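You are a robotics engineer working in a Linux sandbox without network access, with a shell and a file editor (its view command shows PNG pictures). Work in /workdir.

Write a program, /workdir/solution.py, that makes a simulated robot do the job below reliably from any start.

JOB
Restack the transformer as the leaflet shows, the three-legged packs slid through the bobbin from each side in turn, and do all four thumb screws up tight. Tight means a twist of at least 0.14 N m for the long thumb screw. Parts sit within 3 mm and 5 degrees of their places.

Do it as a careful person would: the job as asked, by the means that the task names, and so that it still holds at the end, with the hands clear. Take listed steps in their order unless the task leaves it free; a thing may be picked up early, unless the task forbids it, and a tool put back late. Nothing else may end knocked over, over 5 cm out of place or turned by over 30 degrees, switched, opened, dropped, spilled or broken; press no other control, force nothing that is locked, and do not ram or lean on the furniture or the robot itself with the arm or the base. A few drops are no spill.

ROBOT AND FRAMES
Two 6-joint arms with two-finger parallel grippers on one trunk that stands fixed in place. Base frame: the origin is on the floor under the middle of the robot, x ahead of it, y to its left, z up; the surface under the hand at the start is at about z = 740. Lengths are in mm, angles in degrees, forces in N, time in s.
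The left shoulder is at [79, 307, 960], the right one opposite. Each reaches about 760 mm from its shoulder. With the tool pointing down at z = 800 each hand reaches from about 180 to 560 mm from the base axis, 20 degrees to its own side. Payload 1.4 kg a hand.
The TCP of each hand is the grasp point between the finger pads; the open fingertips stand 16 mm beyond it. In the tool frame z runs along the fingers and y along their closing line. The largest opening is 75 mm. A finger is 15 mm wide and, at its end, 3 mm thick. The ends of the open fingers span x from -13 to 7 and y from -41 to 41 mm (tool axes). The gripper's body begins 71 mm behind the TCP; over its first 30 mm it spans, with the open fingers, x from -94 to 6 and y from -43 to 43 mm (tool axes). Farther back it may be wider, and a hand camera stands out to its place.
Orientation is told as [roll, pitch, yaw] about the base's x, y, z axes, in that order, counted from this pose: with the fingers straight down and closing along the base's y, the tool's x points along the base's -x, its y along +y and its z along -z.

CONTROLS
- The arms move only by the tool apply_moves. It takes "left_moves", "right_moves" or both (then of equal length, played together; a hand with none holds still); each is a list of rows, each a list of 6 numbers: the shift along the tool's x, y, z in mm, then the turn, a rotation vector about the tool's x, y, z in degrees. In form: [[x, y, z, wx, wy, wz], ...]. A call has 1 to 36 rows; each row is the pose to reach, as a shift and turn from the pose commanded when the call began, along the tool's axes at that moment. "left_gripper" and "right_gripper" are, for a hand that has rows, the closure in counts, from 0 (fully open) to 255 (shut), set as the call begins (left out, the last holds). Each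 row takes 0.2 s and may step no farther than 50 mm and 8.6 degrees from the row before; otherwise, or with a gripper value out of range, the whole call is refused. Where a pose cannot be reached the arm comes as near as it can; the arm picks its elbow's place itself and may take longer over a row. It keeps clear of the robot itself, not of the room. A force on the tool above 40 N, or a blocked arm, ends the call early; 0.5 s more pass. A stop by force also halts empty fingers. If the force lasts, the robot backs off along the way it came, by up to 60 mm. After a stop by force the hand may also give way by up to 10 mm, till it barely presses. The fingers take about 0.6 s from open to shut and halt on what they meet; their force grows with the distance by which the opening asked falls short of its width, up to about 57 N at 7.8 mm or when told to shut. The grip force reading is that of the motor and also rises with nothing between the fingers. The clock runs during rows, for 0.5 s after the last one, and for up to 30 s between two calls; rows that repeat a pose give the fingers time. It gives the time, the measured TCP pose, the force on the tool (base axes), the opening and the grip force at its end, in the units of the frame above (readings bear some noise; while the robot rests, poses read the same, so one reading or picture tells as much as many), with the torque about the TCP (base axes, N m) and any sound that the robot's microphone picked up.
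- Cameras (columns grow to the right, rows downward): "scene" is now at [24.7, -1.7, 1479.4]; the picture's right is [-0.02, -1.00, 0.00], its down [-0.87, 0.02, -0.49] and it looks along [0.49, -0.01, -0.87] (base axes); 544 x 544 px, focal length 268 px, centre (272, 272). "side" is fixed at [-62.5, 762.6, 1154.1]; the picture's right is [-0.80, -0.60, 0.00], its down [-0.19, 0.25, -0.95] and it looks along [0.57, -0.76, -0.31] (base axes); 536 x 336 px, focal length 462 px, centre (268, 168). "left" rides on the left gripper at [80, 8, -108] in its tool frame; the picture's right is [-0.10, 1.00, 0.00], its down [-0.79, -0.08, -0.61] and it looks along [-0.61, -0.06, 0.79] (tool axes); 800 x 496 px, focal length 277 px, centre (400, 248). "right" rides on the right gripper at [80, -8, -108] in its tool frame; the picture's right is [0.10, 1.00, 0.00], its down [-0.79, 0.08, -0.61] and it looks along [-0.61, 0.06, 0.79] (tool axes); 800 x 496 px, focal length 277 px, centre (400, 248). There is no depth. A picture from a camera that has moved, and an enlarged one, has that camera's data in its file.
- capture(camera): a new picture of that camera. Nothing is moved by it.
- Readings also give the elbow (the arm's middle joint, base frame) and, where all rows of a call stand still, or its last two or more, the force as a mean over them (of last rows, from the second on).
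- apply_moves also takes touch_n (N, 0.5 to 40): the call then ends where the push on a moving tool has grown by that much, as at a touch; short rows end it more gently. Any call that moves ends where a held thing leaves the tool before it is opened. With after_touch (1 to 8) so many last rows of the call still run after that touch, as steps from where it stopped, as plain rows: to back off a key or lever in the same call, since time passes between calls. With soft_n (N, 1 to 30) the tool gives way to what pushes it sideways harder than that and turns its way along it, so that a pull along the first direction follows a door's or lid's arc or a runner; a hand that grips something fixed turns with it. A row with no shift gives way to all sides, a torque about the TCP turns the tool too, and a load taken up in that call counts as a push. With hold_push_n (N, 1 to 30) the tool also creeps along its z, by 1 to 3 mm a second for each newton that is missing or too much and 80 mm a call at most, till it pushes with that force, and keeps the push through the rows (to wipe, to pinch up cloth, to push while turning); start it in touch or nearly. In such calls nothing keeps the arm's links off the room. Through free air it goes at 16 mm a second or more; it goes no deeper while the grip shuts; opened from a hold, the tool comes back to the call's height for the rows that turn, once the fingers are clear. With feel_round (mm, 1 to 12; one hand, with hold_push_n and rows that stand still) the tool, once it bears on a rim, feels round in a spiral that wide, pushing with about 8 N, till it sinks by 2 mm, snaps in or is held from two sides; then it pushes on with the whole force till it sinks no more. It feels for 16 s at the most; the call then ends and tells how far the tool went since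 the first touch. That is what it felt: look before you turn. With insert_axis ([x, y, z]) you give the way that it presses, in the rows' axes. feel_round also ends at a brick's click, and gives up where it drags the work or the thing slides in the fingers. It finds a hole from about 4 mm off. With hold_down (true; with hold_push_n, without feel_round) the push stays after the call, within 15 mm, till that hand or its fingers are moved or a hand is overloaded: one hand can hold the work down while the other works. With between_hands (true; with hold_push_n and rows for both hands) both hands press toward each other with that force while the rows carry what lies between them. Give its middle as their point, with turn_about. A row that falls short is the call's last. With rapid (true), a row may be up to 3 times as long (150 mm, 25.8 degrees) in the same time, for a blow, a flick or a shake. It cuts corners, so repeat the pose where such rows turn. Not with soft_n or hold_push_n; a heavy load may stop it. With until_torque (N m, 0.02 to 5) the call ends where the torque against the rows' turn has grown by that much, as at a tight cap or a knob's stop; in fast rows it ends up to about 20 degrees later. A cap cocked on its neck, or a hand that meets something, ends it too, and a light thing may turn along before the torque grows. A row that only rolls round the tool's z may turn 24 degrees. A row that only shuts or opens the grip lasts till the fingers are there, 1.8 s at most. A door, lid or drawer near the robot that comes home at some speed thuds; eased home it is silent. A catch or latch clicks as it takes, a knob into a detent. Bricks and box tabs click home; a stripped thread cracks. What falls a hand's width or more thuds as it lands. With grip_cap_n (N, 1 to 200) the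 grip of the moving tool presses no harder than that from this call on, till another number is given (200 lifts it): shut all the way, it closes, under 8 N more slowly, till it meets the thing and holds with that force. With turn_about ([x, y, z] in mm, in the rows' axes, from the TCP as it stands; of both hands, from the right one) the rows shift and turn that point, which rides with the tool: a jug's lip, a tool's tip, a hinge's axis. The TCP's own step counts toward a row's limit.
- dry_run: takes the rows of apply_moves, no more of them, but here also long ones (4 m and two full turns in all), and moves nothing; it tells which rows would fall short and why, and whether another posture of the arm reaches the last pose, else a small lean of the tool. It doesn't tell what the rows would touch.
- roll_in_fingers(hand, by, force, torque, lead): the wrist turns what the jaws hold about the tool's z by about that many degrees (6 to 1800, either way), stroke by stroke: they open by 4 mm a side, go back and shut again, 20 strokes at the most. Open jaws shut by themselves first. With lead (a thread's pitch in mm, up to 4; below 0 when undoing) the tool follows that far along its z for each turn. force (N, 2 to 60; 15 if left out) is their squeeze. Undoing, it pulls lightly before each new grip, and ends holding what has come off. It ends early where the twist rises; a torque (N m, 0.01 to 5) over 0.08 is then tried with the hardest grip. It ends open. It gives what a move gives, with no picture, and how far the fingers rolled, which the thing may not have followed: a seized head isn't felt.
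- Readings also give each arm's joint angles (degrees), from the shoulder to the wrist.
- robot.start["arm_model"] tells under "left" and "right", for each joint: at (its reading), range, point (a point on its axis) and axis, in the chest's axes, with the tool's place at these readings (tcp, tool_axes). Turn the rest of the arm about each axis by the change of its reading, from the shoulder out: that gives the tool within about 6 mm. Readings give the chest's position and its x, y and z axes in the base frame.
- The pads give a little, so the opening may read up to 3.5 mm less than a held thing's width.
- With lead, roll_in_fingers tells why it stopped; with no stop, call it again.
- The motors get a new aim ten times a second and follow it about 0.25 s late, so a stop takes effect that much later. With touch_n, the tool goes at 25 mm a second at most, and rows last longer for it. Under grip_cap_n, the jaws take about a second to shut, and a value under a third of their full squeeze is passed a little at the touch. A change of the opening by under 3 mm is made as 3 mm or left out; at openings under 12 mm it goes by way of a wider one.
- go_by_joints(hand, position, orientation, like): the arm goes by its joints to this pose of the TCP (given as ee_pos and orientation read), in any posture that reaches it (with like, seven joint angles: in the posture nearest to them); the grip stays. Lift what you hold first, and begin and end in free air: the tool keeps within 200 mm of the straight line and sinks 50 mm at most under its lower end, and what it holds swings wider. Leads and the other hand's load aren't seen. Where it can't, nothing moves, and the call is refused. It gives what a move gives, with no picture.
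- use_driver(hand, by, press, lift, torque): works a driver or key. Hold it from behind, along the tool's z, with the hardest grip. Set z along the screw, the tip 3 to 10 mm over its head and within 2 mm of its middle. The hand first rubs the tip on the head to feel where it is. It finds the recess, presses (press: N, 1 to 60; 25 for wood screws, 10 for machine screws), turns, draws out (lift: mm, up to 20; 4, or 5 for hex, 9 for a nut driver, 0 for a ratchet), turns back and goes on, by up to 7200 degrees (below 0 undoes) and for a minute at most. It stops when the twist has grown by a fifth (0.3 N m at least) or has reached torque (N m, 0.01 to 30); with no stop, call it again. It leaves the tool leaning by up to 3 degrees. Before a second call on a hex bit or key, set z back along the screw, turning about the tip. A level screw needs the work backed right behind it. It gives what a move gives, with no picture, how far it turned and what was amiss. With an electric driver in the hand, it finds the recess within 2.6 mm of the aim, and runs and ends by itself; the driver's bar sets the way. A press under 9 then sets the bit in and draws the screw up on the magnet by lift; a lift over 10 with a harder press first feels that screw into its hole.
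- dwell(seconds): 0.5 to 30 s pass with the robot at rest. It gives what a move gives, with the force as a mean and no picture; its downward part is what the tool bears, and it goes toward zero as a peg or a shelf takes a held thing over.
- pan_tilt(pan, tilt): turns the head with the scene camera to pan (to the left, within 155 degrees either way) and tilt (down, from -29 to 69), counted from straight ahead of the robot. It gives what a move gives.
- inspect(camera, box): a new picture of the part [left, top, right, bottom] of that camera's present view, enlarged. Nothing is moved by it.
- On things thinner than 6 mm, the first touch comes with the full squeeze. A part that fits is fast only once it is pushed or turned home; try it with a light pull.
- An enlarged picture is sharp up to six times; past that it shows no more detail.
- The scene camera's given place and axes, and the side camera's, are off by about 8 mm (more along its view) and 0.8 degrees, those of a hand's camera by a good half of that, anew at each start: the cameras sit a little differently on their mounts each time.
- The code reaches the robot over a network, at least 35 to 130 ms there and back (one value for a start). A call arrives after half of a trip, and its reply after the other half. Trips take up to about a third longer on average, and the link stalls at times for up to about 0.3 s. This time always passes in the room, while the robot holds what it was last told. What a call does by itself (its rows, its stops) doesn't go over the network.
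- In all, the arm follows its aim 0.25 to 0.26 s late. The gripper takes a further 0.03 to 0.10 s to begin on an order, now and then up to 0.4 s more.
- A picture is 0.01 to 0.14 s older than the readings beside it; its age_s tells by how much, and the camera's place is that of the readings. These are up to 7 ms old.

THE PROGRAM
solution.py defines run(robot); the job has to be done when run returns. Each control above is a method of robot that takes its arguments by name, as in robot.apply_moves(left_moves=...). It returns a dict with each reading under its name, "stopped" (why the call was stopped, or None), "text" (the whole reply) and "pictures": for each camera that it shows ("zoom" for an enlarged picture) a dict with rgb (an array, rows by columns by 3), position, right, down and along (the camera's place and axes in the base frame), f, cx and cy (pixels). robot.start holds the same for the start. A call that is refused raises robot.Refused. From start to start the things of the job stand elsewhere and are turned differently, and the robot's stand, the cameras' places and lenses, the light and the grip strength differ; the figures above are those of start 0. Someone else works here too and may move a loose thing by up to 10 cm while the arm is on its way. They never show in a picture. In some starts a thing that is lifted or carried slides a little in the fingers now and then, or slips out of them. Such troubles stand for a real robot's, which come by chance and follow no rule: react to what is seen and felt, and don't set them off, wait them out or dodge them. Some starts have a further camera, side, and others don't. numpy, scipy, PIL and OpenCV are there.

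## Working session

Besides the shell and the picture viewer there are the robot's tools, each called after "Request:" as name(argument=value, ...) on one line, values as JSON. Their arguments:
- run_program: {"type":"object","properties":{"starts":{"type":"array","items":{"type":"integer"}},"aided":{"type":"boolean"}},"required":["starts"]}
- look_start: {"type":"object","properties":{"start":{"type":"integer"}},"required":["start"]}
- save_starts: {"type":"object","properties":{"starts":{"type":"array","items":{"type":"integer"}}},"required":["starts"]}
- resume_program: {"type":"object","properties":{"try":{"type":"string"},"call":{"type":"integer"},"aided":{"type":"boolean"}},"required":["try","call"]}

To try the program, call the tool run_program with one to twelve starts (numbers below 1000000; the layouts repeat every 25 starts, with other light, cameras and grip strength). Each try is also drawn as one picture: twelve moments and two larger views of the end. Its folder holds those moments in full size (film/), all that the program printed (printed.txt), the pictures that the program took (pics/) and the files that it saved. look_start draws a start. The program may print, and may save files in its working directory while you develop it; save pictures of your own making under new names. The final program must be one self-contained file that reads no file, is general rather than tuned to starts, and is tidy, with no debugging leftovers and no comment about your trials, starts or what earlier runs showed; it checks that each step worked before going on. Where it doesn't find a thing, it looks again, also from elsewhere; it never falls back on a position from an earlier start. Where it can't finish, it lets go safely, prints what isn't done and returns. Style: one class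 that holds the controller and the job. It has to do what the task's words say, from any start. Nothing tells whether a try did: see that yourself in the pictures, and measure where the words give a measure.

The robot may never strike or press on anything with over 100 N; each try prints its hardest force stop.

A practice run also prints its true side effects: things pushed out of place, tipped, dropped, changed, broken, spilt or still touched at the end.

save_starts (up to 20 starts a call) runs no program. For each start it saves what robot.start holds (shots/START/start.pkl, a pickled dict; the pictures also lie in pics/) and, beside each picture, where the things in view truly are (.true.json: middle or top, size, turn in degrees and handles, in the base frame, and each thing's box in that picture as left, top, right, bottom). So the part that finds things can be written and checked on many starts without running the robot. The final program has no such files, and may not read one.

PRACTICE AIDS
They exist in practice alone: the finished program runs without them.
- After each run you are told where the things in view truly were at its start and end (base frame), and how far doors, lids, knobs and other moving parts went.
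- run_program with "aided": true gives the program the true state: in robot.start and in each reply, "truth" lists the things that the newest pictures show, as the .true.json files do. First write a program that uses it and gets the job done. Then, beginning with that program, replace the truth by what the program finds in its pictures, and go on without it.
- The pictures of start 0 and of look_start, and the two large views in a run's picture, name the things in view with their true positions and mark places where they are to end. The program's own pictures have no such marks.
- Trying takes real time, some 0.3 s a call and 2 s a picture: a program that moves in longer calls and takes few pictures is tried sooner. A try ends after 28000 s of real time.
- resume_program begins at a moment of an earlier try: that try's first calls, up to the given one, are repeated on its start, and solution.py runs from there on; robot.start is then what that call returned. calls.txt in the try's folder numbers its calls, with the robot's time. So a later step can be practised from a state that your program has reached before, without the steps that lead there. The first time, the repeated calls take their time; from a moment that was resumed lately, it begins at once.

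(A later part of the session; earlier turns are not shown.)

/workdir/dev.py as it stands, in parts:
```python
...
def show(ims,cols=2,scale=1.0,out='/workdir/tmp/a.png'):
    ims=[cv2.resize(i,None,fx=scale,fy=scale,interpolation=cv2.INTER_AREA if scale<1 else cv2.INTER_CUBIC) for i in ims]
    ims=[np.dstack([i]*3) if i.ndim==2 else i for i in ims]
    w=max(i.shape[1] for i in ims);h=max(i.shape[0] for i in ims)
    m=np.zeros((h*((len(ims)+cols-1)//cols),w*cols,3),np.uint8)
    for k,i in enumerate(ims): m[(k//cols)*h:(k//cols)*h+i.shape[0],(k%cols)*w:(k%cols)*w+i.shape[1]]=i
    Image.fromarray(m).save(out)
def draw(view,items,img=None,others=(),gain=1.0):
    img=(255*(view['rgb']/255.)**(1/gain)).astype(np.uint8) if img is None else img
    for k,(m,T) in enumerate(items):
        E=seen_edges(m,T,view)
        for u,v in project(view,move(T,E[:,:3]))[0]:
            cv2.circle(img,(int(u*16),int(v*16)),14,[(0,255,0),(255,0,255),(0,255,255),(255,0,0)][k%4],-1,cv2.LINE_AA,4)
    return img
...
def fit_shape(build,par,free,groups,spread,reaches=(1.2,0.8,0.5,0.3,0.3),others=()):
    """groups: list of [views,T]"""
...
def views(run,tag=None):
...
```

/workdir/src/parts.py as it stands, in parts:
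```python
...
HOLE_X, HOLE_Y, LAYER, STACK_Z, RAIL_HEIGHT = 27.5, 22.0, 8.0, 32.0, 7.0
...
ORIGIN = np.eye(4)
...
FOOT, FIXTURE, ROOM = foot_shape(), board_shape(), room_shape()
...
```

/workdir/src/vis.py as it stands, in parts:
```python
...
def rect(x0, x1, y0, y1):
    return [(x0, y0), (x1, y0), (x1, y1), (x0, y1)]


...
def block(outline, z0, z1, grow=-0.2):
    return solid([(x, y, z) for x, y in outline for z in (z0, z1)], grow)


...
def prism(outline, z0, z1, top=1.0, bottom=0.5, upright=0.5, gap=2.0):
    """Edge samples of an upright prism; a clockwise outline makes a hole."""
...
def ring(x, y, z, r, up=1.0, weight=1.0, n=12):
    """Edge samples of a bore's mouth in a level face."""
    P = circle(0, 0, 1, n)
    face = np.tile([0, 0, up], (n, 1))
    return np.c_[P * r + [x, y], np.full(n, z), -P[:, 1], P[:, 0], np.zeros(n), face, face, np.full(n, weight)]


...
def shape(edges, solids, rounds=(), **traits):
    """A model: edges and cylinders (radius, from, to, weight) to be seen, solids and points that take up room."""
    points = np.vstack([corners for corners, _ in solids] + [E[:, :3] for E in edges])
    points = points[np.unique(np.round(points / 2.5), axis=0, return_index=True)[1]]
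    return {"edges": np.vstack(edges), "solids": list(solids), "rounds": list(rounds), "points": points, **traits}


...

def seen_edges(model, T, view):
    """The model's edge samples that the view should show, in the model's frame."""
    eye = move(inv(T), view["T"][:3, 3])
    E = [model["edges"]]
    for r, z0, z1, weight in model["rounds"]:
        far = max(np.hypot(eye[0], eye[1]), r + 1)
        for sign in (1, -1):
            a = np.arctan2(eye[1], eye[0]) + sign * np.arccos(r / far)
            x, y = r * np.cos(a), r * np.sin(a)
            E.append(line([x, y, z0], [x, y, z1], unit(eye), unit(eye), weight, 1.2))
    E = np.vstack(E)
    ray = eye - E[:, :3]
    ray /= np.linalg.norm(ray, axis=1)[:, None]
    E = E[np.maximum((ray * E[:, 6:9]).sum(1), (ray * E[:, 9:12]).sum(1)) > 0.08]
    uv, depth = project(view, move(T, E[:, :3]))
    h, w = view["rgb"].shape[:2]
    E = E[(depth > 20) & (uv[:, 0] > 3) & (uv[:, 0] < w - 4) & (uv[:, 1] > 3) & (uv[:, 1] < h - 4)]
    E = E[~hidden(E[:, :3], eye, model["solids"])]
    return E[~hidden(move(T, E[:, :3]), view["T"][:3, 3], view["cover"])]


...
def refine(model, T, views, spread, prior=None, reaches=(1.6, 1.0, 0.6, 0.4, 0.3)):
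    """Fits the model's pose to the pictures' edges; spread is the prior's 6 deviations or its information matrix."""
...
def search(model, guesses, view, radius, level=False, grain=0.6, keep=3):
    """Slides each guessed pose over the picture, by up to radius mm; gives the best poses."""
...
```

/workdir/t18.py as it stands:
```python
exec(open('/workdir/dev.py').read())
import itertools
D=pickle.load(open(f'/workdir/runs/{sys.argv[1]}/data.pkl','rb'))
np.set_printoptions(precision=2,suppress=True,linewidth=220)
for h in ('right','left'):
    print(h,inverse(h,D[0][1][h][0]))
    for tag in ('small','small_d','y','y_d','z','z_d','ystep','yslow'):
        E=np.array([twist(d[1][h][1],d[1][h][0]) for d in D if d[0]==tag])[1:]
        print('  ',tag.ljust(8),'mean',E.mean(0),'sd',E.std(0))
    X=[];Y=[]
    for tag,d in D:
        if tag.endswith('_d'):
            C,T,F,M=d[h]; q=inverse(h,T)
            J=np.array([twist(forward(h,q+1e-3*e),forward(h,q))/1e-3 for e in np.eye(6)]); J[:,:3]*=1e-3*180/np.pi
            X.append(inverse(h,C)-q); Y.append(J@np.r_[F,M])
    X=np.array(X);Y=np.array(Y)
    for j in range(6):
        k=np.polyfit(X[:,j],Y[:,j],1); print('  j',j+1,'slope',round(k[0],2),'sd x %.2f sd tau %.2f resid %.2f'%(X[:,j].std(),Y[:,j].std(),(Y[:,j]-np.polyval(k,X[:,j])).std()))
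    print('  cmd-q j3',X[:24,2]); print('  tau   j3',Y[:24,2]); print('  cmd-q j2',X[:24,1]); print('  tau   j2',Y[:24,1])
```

Request:
run_program(starts=[0], aided=true)

```text
start 0: the program ran to its end; ended at 261 s after 110 calls; force stops 0; side effects: none; picture: runs/013_start0/film.png
truly, at the start (base frame, mm): wound bobbin middle [403.0, 68.0, 779.0], turned -15.0 degrees; straight core pack middle [415.0, 285.0, 763.0], turned -90.0 degrees; three-legged core pack middle [415.0, -135.0, 763.0], turned -90.0 degrees; straight core pack middle [415.0, -225.0, 763.0], turned -90.0 degrees; three-legged core pack middle [415.0, 195.0, 763.0], turned 90.0 degrees; straight core pack middle [520.0, 285.0, 763.0], turned -90.0 degrees; three-legged core pack middle [520.0, -135.0, 763.0], turned -90.0 degrees; straight core pack middle [520.0, -225.0, 763.0], turned -90.0 degrees; three-legged core pack middle [520.0, 195.0, 763.0], turned 90.0 degrees; clamp bracket middle [506.0, -349.0, 759.0], turned -158.0 degrees; clamp bracket middle [526.0, 440.0, 754.0], turned 172.0 degrees; long thumb screw middle [669.0, -81.0, 753.0], turned 0.0 degrees; long thumb screw middle [645.0, -159.0, 758.0], turned -40.0 degrees; long thumb screw middle [659.0, -13.0, 754.0], turned -26.0 degrees; long thumb screw middle [588.0, -223.0, 758.0], turned -163.0 degrees; transformer parts board middle [500.0, 30.0, 766.0], turned -90.0 degrees
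truly, at the end (base frame, mm): wound bobbin middle [403.0, 68.0, 779.0], turned -15.0 degrees; straight core pack middle [415.0, 285.0, 763.0], turned -90.0 degrees; three-legged core pack middle [415.0, -135.0, 763.0], turned -90.0 degrees; straight core pack middle [415.0, -225.0, 763.0], turned -90.0 degrees; three-legged core pack middle [415.0, 195.0, 763.0], turned 90.0 degrees; straight core pack middle [520.0, 285.0, 763.0], turned -90.0 degrees; three-legged core pack middle [520.0, -135.0, 763.0], turned -90.0 degrees; straight core pack middle [520.0, -225.0, 763.0], turned -90.0 degrees; three-legged core pack middle [520.0, 195.0, 763.0], turned 90.0 degrees; clamp bracket middle [506.0, -349.0, 759.0], turned -158.0 degrees; clamp bracket middle [526.0, 440.0, 754.0], turned 172.0 degrees; long thumb screw middle [669.0, -81.0, 753.0], turned 0.0 degrees; long thumb screw middle [645.0, -159.0, 758.0], turned -40.0 degrees; long thumb screw middle [659.0, -13.0, 754.0], turned -26.0 degrees; long thumb screw middle [588.0, -223.0, 758.0], turned -163.0 degrees; transformer foot middle [510.0, 30.0, 763.0], turned -90.0 degrees
```

```bash
cd /workdir && cat runs/013_start0/log.txt | cut -c1-250; python3 t18.py 013_start0
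```

```text
right [ 31.38  68.41  24.65  76.22  73.02 -57.01]
   small    mean [ 0.33 -0.85 -0.25 -0.34 -0.23 -0.47] sd [1.66 1.13 2.31 0.28 0.45 0.04]
   small_d  mean [ 0.41 -0.77 -0.1  -0.33 -0.27 -0.47] sd [1.46 1.   2.09 0.26 0.39 0.04]
   y        mean [ 2.67 -0.09  1.98  0.11 -0.89 -0.11] sd [0.43 0.35 0.35 0.06 0.06 0.06]
   y_d      mean [ 2.16  0.01  2.    0.01 -0.76 -0.07] sd [0.35 0.24 0.42 0.03 0.03 0.05]
   z        mean [-1.79 -2.44 -3.29 -0.7   0.52 -0.07] sd [0.31 0.32 0.31 0.   0.05 0.04]
   z_d      mean [-1.13 -1.97 -3.03 -0.59  0.34 -0.08] sd [0.23 0.3  0.31 0.03 0.05 0.04]
   ystep    mean [ 1.7  -0.53  1.81  0.1  -0.74 -0.08] sd [0.46 0.42 0.47 0.   0.03 0.02]
   yslow    mean [ 1.96 -0.26  2.    0.11 -0.7  -0.09] sd [0.64 0.35 0.58 0.07 0.13 0.04]
  j 1 slope -0.36 sd x 0.05 sd tau 0.08 resid 0.07
  j 2 slope 0.19 sd x 0.41 sd tau 0.26 resid 0.25
  j 3 slope 0.1 sd x 0.80 sd tau 0.53 resid 0.52
  j 4 slope 0.62 sd x 0.48 sd tau 0.66 resid 0.59
  j 5 slope 0.09 sd x 0.09 sd tau 0.03 resid 0.03
  j 6 slope -0.08 sd x 0.23 sd tau 0.10 resid 0.10
  cmd-q j3 [-1.77 -0.52 -1.97 -1.32 -1.11 -0.8  -1.32 -1.49 -1.12 -1.35 -2.35 -2.52 -1.53 -0.93 -0.85 -1.06 -0.05 -0.64 -0.52 -0.98 -0.6  -0.94 -2.71 -2.41]
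  tau   j3 [ 0.04  0.55 -0.75  0.41  0.15  0.43  0.35  0.22  0.03  0.1  -0.62 -0.65  0.53  0.5   0.65  0.56  0.36  0.28  0.26  0.13 -0.49  0.51 -0.38 -0.27]
  cmd-q j2 [1.05 0.54 0.61 0.54 0.46 0.39 0.66 0.76 0.57 0.69 0.83 0.96 0.77 0.62 0.72 0.81 0.28 0.57 0.48 0.68 0.22 0.42 0.98 0.88]
  tau   j2 [-0.14  0.26 -0.36  0.51  0.19  0.33  0.31  0.23  0.02  0.12 -0.2  -0.3   0.42  0.26  0.34  0.31  0.08  0.09  0.15 -0.01 -0.25  0.54 -0.04  0.05]
left [ -5.62  21.68 105.46  50.83 109.9   84.02]
   small    mean [-1.48  1.22  0.21  0.35  0.45  0.47] sd [0.19 0.29 0.61 0.05 0.04 0.05]
   small_d  mean [-1.5   1.21  0.16  0.34  0.46  0.47] sd [0.19 0.31 0.6  0.05 0.04 0.05]
   y        mean [-0.13  0.02  0.03  0.2   0.12  0.46] sd [0.42 0.38 0.28 0.   0.09 0.06]
   y_d      mean [-0.14  0.21 -0.    0.2   0.12  0.48] sd [0.44 0.35 0.31 0.   0.09 0.05]
   z        mean [-1.37  0.77  1.33  0.2   0.41  0.47] sd [0.46 0.32 0.3  0.   0.08 0.06]
   z_d      mean [-1.39  0.71  1.04  0.2   0.39  0.45] sd [0.44 0.4  0.33 0.   0.05 0.07]
   ystep    mean [-0.26  0.04  0.22  0.1   0.06  0.48] sd [0.48 0.4  0.34 0.   0.06 0.07]
   yslow    mean [-0.02 -0.28 -0.02  0.1   0.09  0.48] sd [0.3  0.36 0.23 0.   0.04 0.05]
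  j 1 slope 0.03 sd x 0.06 sd tau 0.06 resid 0.06
  j 2 slope -0.99 sd x 0.07 sd tau 0.11 resid 0.09
  j 3 slope 0.33 sd x 0.10 sd tau 0.18 resid 0.18
  j 4 slope -0.06 sd x 0.22 sd tau 0.11 resid 0.11
  j 5 slope -0.14 sd x 0.07 sd tau 0.03 resid 0.03
  j 6 slope -0.08 sd x 0.06 sd tau 0.03 resid 0.02
  cmd-q j3 [ 0.15  0.07  0.24  0.22  0.18  0.18  0.17  0.17  0.22  0.15  0.16  0.01  0.07  0.03 -0.02 -0.01 -0.03 -0.03 -0.03  0.    0.   -0.01 -0.01  0.02]
  tau   j3 [-0.17 -0.07 -0.05 -0.05  0.05  0.02  0.04 -0.01  0.36  0.42  0.22 -0.34 -0.12 -0.08 -0.02 -0.02 -0.09 -0.01 -0.01  0.07 -0.   -0.05  0.01  0.04]
  cmd-q j2 [ 0.12  0.14  0.06  0.04  0.05  0.05  0.04  0.04 -0.07  0.   -0.01  0.   -0.05 -0.04 -0.03 -0.03 -0.03 -0.04 -0.03 -0.06 -0.05 -0.06 -0.06 -0.08]
  tau   j2 [-0.27 -0.14 -0.13 -0.11 -0.05 -0.06 -0.05 -0.09  0.11  0.18  0.1  -0.24 -0.12 -0.05 -0.01 -0.05 -0.1  -0.03 -0.02  0.01 -0.02 -0.06 -0.03 -0.  ]
```

```bash
cd /workdir
python3 - <<'EOF'
s=open('/workdir/src/vis.py').read()
def rep(a,b):
    global s
    assert a in s,a
    s=s.replace(a,b,1)
rep('''    E = np.vstack(E)
    ray = eye - E[:, :3]''','''    E = np.vstack(E + [rounded_outline(*model["rounded"], eye)] if "rounded" in model else E)
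    ray = eye - E[:, :3]''')
rep('''def seen_edges(''','''def rounded_outline(E, radius, eye):
    """Where edges that are rounded off show as an outline."""
    ray, n1, n2 = eye - E[:, :3], E[:, 6:9], E[:, 9:12]
    a, b = (ray * n1).sum(1, keepdims=True), (ray * n2).sum(1, keepdims=True)
    inward = n1 + n2 - (np.abs(b) * n1 + np.abs(a) * n2) / np.hypot(a, b)
    return np.c_[E[:, :3] - radius * inward, E[:, 3:]][(a * b < 0).ravel()]


def seen_edges(''')
open('/workdir/src/vis.py','w').write(s)
EOF
cat > t19.py <<'EOF'
exec(open('/workdir/dev.py').read())
def build(X=50,Y=70,top=-11,bot=-22,r=2,fx=32.95,fy=27.42,fz=-11.1,ox=22.1,oy=16.8):
    edges = [prism(rect(-fx, fx, -fy, fy), fz, 0), prism(rect(-ox, ox, -oy, oy)[::-1], fz, 0, upright=0)]
    edges += [ring(sx * HOLE_X, sy * HOLE_Y, 0, 2.25) for sx in (1, -1) for sy in (1, -1)]
    walls = [rect(-33, -22.1, -27.45, 27.45), rect(22.1, 33, -27.45, 27.45), rect(-33, 33, 16.8, 27.45), rect(-33, 33, -27.45, -16.8)]
    P=prism(rect(-X,X,-Y,Y),bot,top,1,0.3,0,3.01)
    P=P[np.minimum(X-np.abs(P[:,0]),99)+np.minimum(Y-np.abs(P[:,1]),99)>4]
    return shape(edges, [block(w, -11.1, 0) for w in walls] + [block(rect(-48,48,-68,68), -20, -11.3)],rounded=(P,r))
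G=[]
for run in ('007_start4','007_start8'):
    V=views(run); print(set(v['tag'] for v in V),len(V))
    for v in V:
        if v['f']>300 and 'fing' not in v['tag'] and v['rgb'].shape[1]==800:
            f=max((refine(FOOT,T,[v],(9,9,9,3,3,3),None,(3,2,1.5,1,.6,.4)) for T in search(FOOT,[ORIGIN],v,25,grain=1.0)),key=lambda f:f['match'],default={'match':0})
            if f['match']>0.62: G.append([[v],f['T']])
print(len(G))
par=dict(X=50.1,Y=70.1,top=-11,bot=-22,r=2,fx=32.95,fy=27.42,fz=-11.1,ox=22.1,oy=16.8)
par=fit_shape(build,par,['X','Y','top','bot','r','fz'],G,(3,3,3,1,1,1))
par=fit_shape(build,par,['X','Y','top','bot','r','fz'],G,(3,3,3,1,1,1),(0.5,0.4,0.3,0.3,0.3))
M=build(**par)
show([draw(g[0][0],[(M,g[1])]) for g in G[::max(len(G)//4,1)][:4]])
EOF
python3 t19.py
```

```text
{'cal', 'finger', 'part long thumb screw', 'part three-legged core pack', 'part clamp bracket', 'part straight core pack', 'own', 'part wound bobbin'} 63
{'cal', 'finger', 'part long thumb screw', 'part three-legged core pack', 'part clamp bracket', 'part straight core pack', 'own', 'part wound bobbin'} 58
32
{'X': 49.58, 'Y': 69.55, 'top': -10.86, 'bot': -19.58, 'r': -0.03, 'fz': -9.82} match 0.797
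{'X': 49.6, 'Y': 69.58, 'top': -10.82, 'bot': -19.38, 'r': 0.07, 'fz': -9.82} match 0.801
```

View /workdir/tmp/a.png

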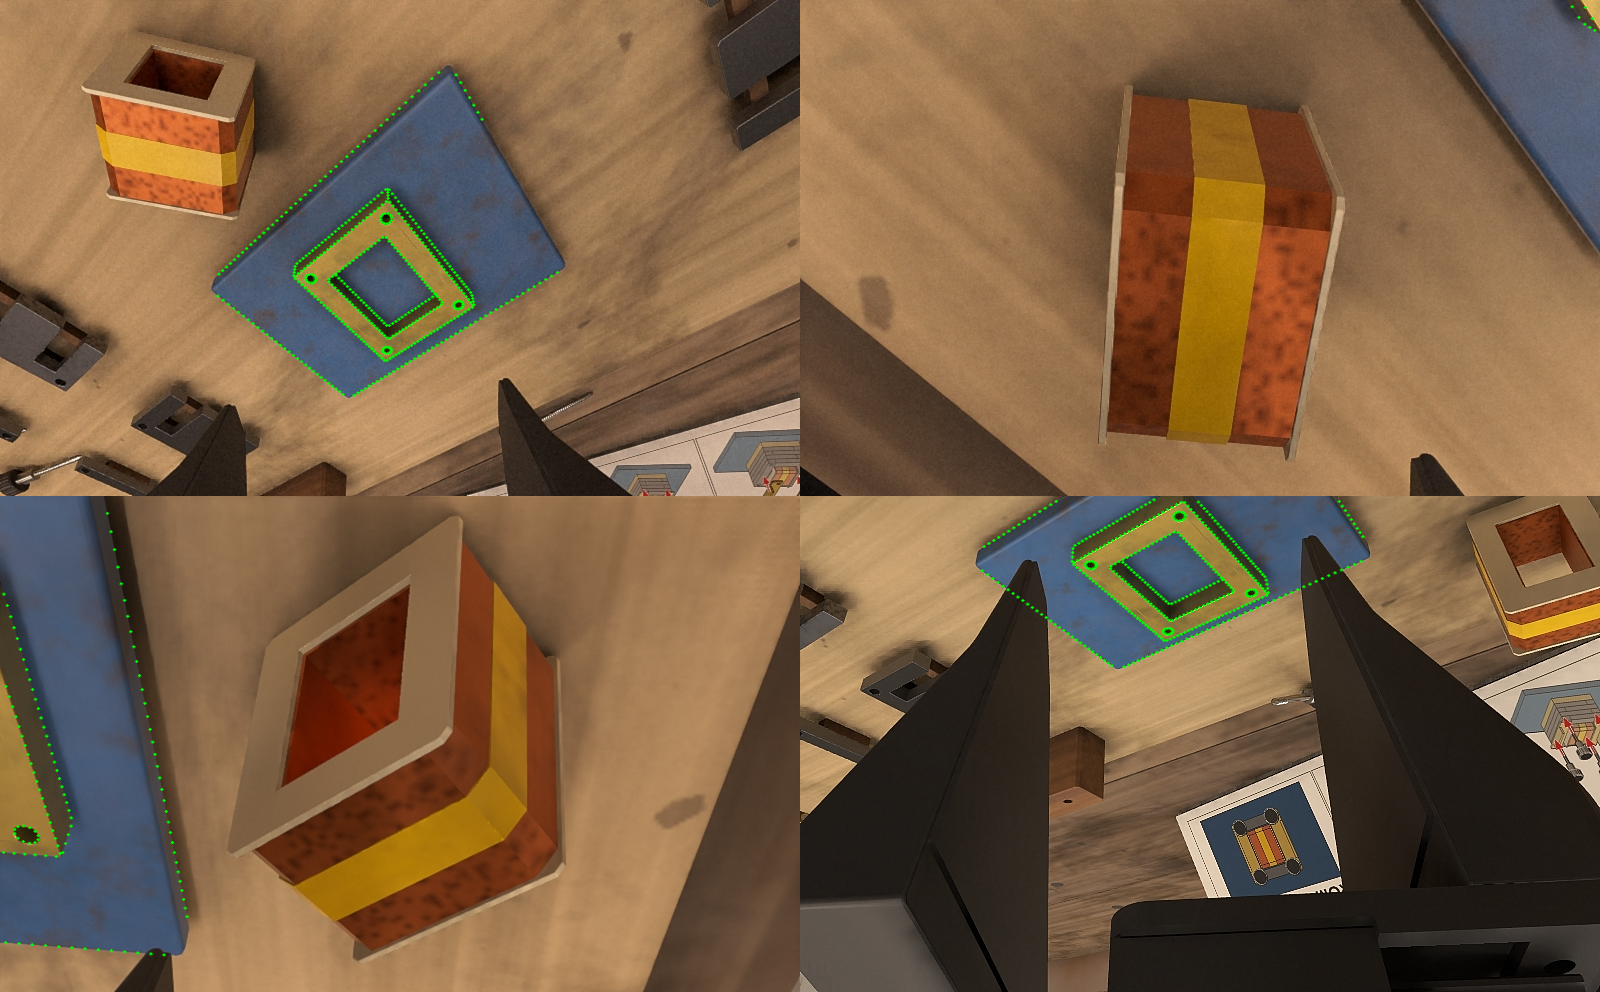

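```bash
cd /workdir && ls -la && ls src exp runs && wc -l src/*.py
```

```text
total 220
drwxr-xr-x 10 agent agent  4096 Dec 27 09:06 .
drwxr-xr-x 22 root  root   4096 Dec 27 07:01 ..
drwxr-xr-x  2 agent agent  4096 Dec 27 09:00 __pycache__
-rwxr-xr-x  1 agent agent   389 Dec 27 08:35 build.sh
-rw-r--r--  1 agent agent  3742 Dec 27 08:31 dev.py
drwxr-xr-x  2 agent agent  4096 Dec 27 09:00 exp
-rw-r--r--  1 agent agent   525 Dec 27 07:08 mont.py
-rw-r--r--  1 agent agent   513 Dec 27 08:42 off.py
drwxr-xr-x  2 agent agent  4096 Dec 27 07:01 pics
drwxr-xr-x 31 agent agent  4096 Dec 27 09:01 runs
drwxr-xr-x 14 agent agent  4096 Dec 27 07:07 shots
-rw-r--r--  1 agent agent 79275 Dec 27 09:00 solution.py
drwxr-xr-x  2 agent agent  4096 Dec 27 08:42 src
drwxr-xr-x  3 agent agent  4096 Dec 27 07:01 start0
-rw-r--r--  1 agent agent  1294 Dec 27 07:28 t1.py
-rw-r--r--  1 agent agent   720 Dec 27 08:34 t10.py
-rw-r--r--  1 agent agent   638 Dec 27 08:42 t11.py
-rw-r--r--  1 agent agent   955 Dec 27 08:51 t12.py
-rw-r--r--  1 agent agent   537 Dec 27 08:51 t13.py
-rw-r--r--  1 agent agent   482 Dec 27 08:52 t14.py
-rw-r--r--  1 agent agent   962 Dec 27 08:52 t15.py
-rw-r--r--  1 agent agent   469 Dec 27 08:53 t16.py
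-rw-r--r--  1 agent agent   667 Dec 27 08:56 t17.py
-rw-r--r--  1 agent agent  1098 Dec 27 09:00 t18.py
-rw-r--r--  1 agent agent  1464 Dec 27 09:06 t19.py
-rw-r--r--  1 agent agent   506 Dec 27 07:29 t2.py
-rw-r--r--  1 agent agent   999 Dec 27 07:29 t3.py
-rw-r--r--  1 agent agent  1741 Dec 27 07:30 t4.py
-rw-r--r--  1 agent agent  3457 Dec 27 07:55 t5.py
-rw-r--r--  1 agent agent   382 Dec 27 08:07 t6.py
-rw-r--r--  1 agent agent  2595 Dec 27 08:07 t7.py
-rw-r--r--  1 agent agent   945 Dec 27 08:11 t8.py
-rw-r--r--  1 agent agent  2482 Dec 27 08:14 t9.py
drwxr-xr-x  2 agent agent  4096 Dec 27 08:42 tmp
-rw-r--r--  1 agent agent   461 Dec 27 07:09 tr.py
exp:
base.py
d1.py
d2.py
d3.py
d4.py
fric.py
m1.py
m2.py
n1.py
n2.py
n3.py

runs:
002_start0
003_start0
004_start0
004_start2
004_start3
004_start4
005_start0
005_start10
005_start8
006_start0
007_start4
007_start8
008_start25
008_start26
008_start27
008_start28
008_start29
008_start30
008_start31
008_start32
008_start33
008_start34
008_start35
008_start36
009_start0
010_start0
011_start0
012_start0
013_start0

src:
devtail.py
job.py
job0.py
job2.py
kin.py
parts.py
vis.py
   78 src/devtail.py
  444 src/job.py
  181 src/job0.py
  212 src/job2.py
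  127 src/kin.py
  248 src/parts.py
  393 src/vis.py
 1683 total
```

```bash
cd /workdir && cat src/kin.py
```

```text
from functools import lru_cache

import numpy as np
import cv2
from scipy.spatial import ConvexHull
from scipy.spatial.transform import Rotation as Rot

DOWN = np.diag([-1.0, 1.0, -1.0])
SIDE, OTHER = {"left": 1.0, "right": -1.0}, {"left": "right", "right": "left"}
TABLE_HEIGHT = 740.0
LIMITS = np.array([[-140, 140], [-88, 118], [14, 175], [-88, 88], [2, 178], [-118, 118]], float)


def turn(axis, degrees):
    """Rotation matrix about "x", "y", "z" or a vector."""
    v = np.eye(3)["xyz".index(axis)] if isinstance(axis, str) else unit(axis)
    return cv2.Rodrigues(v * np.radians(degrees))[0]


def unit(v):
    v = np.asarray(v, float)
    return v / np.linalg.norm(v)


def bearing(v):
    return np.degrees(np.arctan2(v[1], v[0]))


def pose(R=None, p=(0, 0, 0)):
    T = np.eye(4)
    if R is not None:
        T[:3, :3] = R
    T[:3, 3] = p
    return T


def inv(T):
    return pose(T[:3, :3].T, -T[:3, :3].T @ T[:3, 3])


def rotvec(R):
    return Rot.from_matrix(R[..., :3, :3]).as_rotvec(degrees=True)


def from_rotvec(w):
    return cv2.Rodrigues(np.radians(np.asarray(w, float)))[0]


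def joint_turns(axis, degrees):
    c, s = np.cos(np.radians(degrees)), np.sin(np.radians(degrees))
    i, j = (axis + 1) % 3, (axis + 2) % 3
    R = np.zeros(np.shape(degrees) + (3, 3))
    R[..., axis, axis], R[..., i, i], R[..., j, j], R[..., j, i], R[..., i, j] = 1, c, c, s, -s
    return R


def forward(hand, q, links=False):
    """Tool poses for joint angles (both arms counted as the right one is), or the joints' places."""
    q = np.moveaxis(np.asarray(q, float), -1, 0)
    R = joint_turns(2, q[0])
    shoulder = np.array([60.0, 300.0 * SIDE[hand], 960.0]) + R @ [20, 0, 0]
    elbow = shoulder + R @ joint_turns(1, q[1]) @ [0, 0, 264]
    forearm = elbow + R @ joint_turns(1, q[1] + q[2] - 90) @ [245, 0, 60]
    R = R @ joint_turns(1, q[1] + q[2] + q[3] - 180)
    wrist = forearm + R @ [0, 0, -74]
    if links:
        return np.array([shoulder, elbow, forearm, wrist])
    R = R @ joint_turns(0, 90 - q[4]) @ joint_turns(2, -q[5]) @ DOWN
    T = np.zeros(R.shape[:-2] + (4, 4))
    T[..., :3, :3], T[..., :3, 3], T[..., 3, 3] = R, wrist + R @ [44, 0, 166.3], 1
    return T


def inverse(hand, T):
    """Joint angles for tool poses; beyond reach the elbow angle falls under its limit."""
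    R = T[..., :3, :3]
    w = T[..., :3, 3] - R @ [44, 0, 166.3] - [60, 300 * SIDE[hand], 960]
    q0 = np.degrees(np.arctan2(w[..., 1], w[..., 0]))
    M = joint_turns(2, -q0) @ R @ DOWN
    side = np.arcsin(np.clip(M[..., 1, 2], -1, 1))
    pitch = np.arctan2(M[..., 0, 2], M[..., 2, 2])
    roll = np.arctan2(-M[..., 1, 0], M[..., 1, 1])
    r, z = np.hypot(w[..., 0], w[..., 1]) + 74 * np.sin(pitch) - 20, w[..., 2] + 74 * np.cos(pitch)
    fore = np.hypot(245, 60)
    c = (r * r + z * z - 264 ** 2 - fore ** 2) / (2 * 264 * fore)
    bend = np.arccos(np.clip(c, -1, 1))
    q1 = np.degrees(np.arctan2(r, z) - np.arctan2(fore * np.sin(bend), 264 + fore * np.cos(bend)))
    q2 = np.degrees(bend + np.arctan2(60, 245)) - 100 * np.maximum(c - 1, 0)
    return np.stack([q0, q1, q2, np.degrees(pitch) + 180 - q1 - q2, 90 + np.degrees(side), np.degrees(roll)], -1)


def reserve(q):
    """Degrees left to the nearest joint limit; a nearly straight elbow counts as near."""
    return np.minimum(np.minimum(q - LIMITS[:, 0], LIMITS[:, 1] - q).min(-1), (q[..., 2] - 24) / 2)


def strain(q):
    return 4 * np.exp(-reserve(q) / 8)


def read_pose(reply, hand):
    R = Rot.from_euler("xyz", reply[hand + "_orientation"], degrees=True).as_matrix() @ DOWN
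    return pose(R, reply[hand + "_ee_pos"])


def tool(yaw, pitch=0.0, roll=0.0, p=(0, 0, 0)):
    """A tool pose; a pitch under zero leans the wrist toward the hand camera's side."""
    return pose(turn("z", yaw) @ turn("y", pitch) @ turn("x", roll) @ DOWN, p)


def shifted(T, d):
    T = np.array(T)
    T[..., :3, 3] += d
    return T


def lifted(T, dz):
    return shifted(T, [0, 0, dz])


def between(A, B, share):
    return pose(from_rotvec(share * rotvec(B[:3, :3] @ A[:3, :3].T)) @ A[:3, :3], A[:3, 3] + share * (B[:3, 3] - A[:3, 3]))


ERROR_SPREAD = np.r_[12, 12, 3, 0.1, 0.1, 0.7, np.tile(np.r_[0.8, 1.2, 1.2, 2.5, 2.5, 2.5, 4, 4, 6, 0.6, 0.6, 0.6, 0.6, 0.6, 0.6, 0.6], 2)]
JOINT_PLAY = np.array([0.13, 0.05, 0.05, 0.1, 0.12, 0.25])
SLACK_LIMIT = np.array([8, 8, 12, 2.5, 2.5, 2.5])
```

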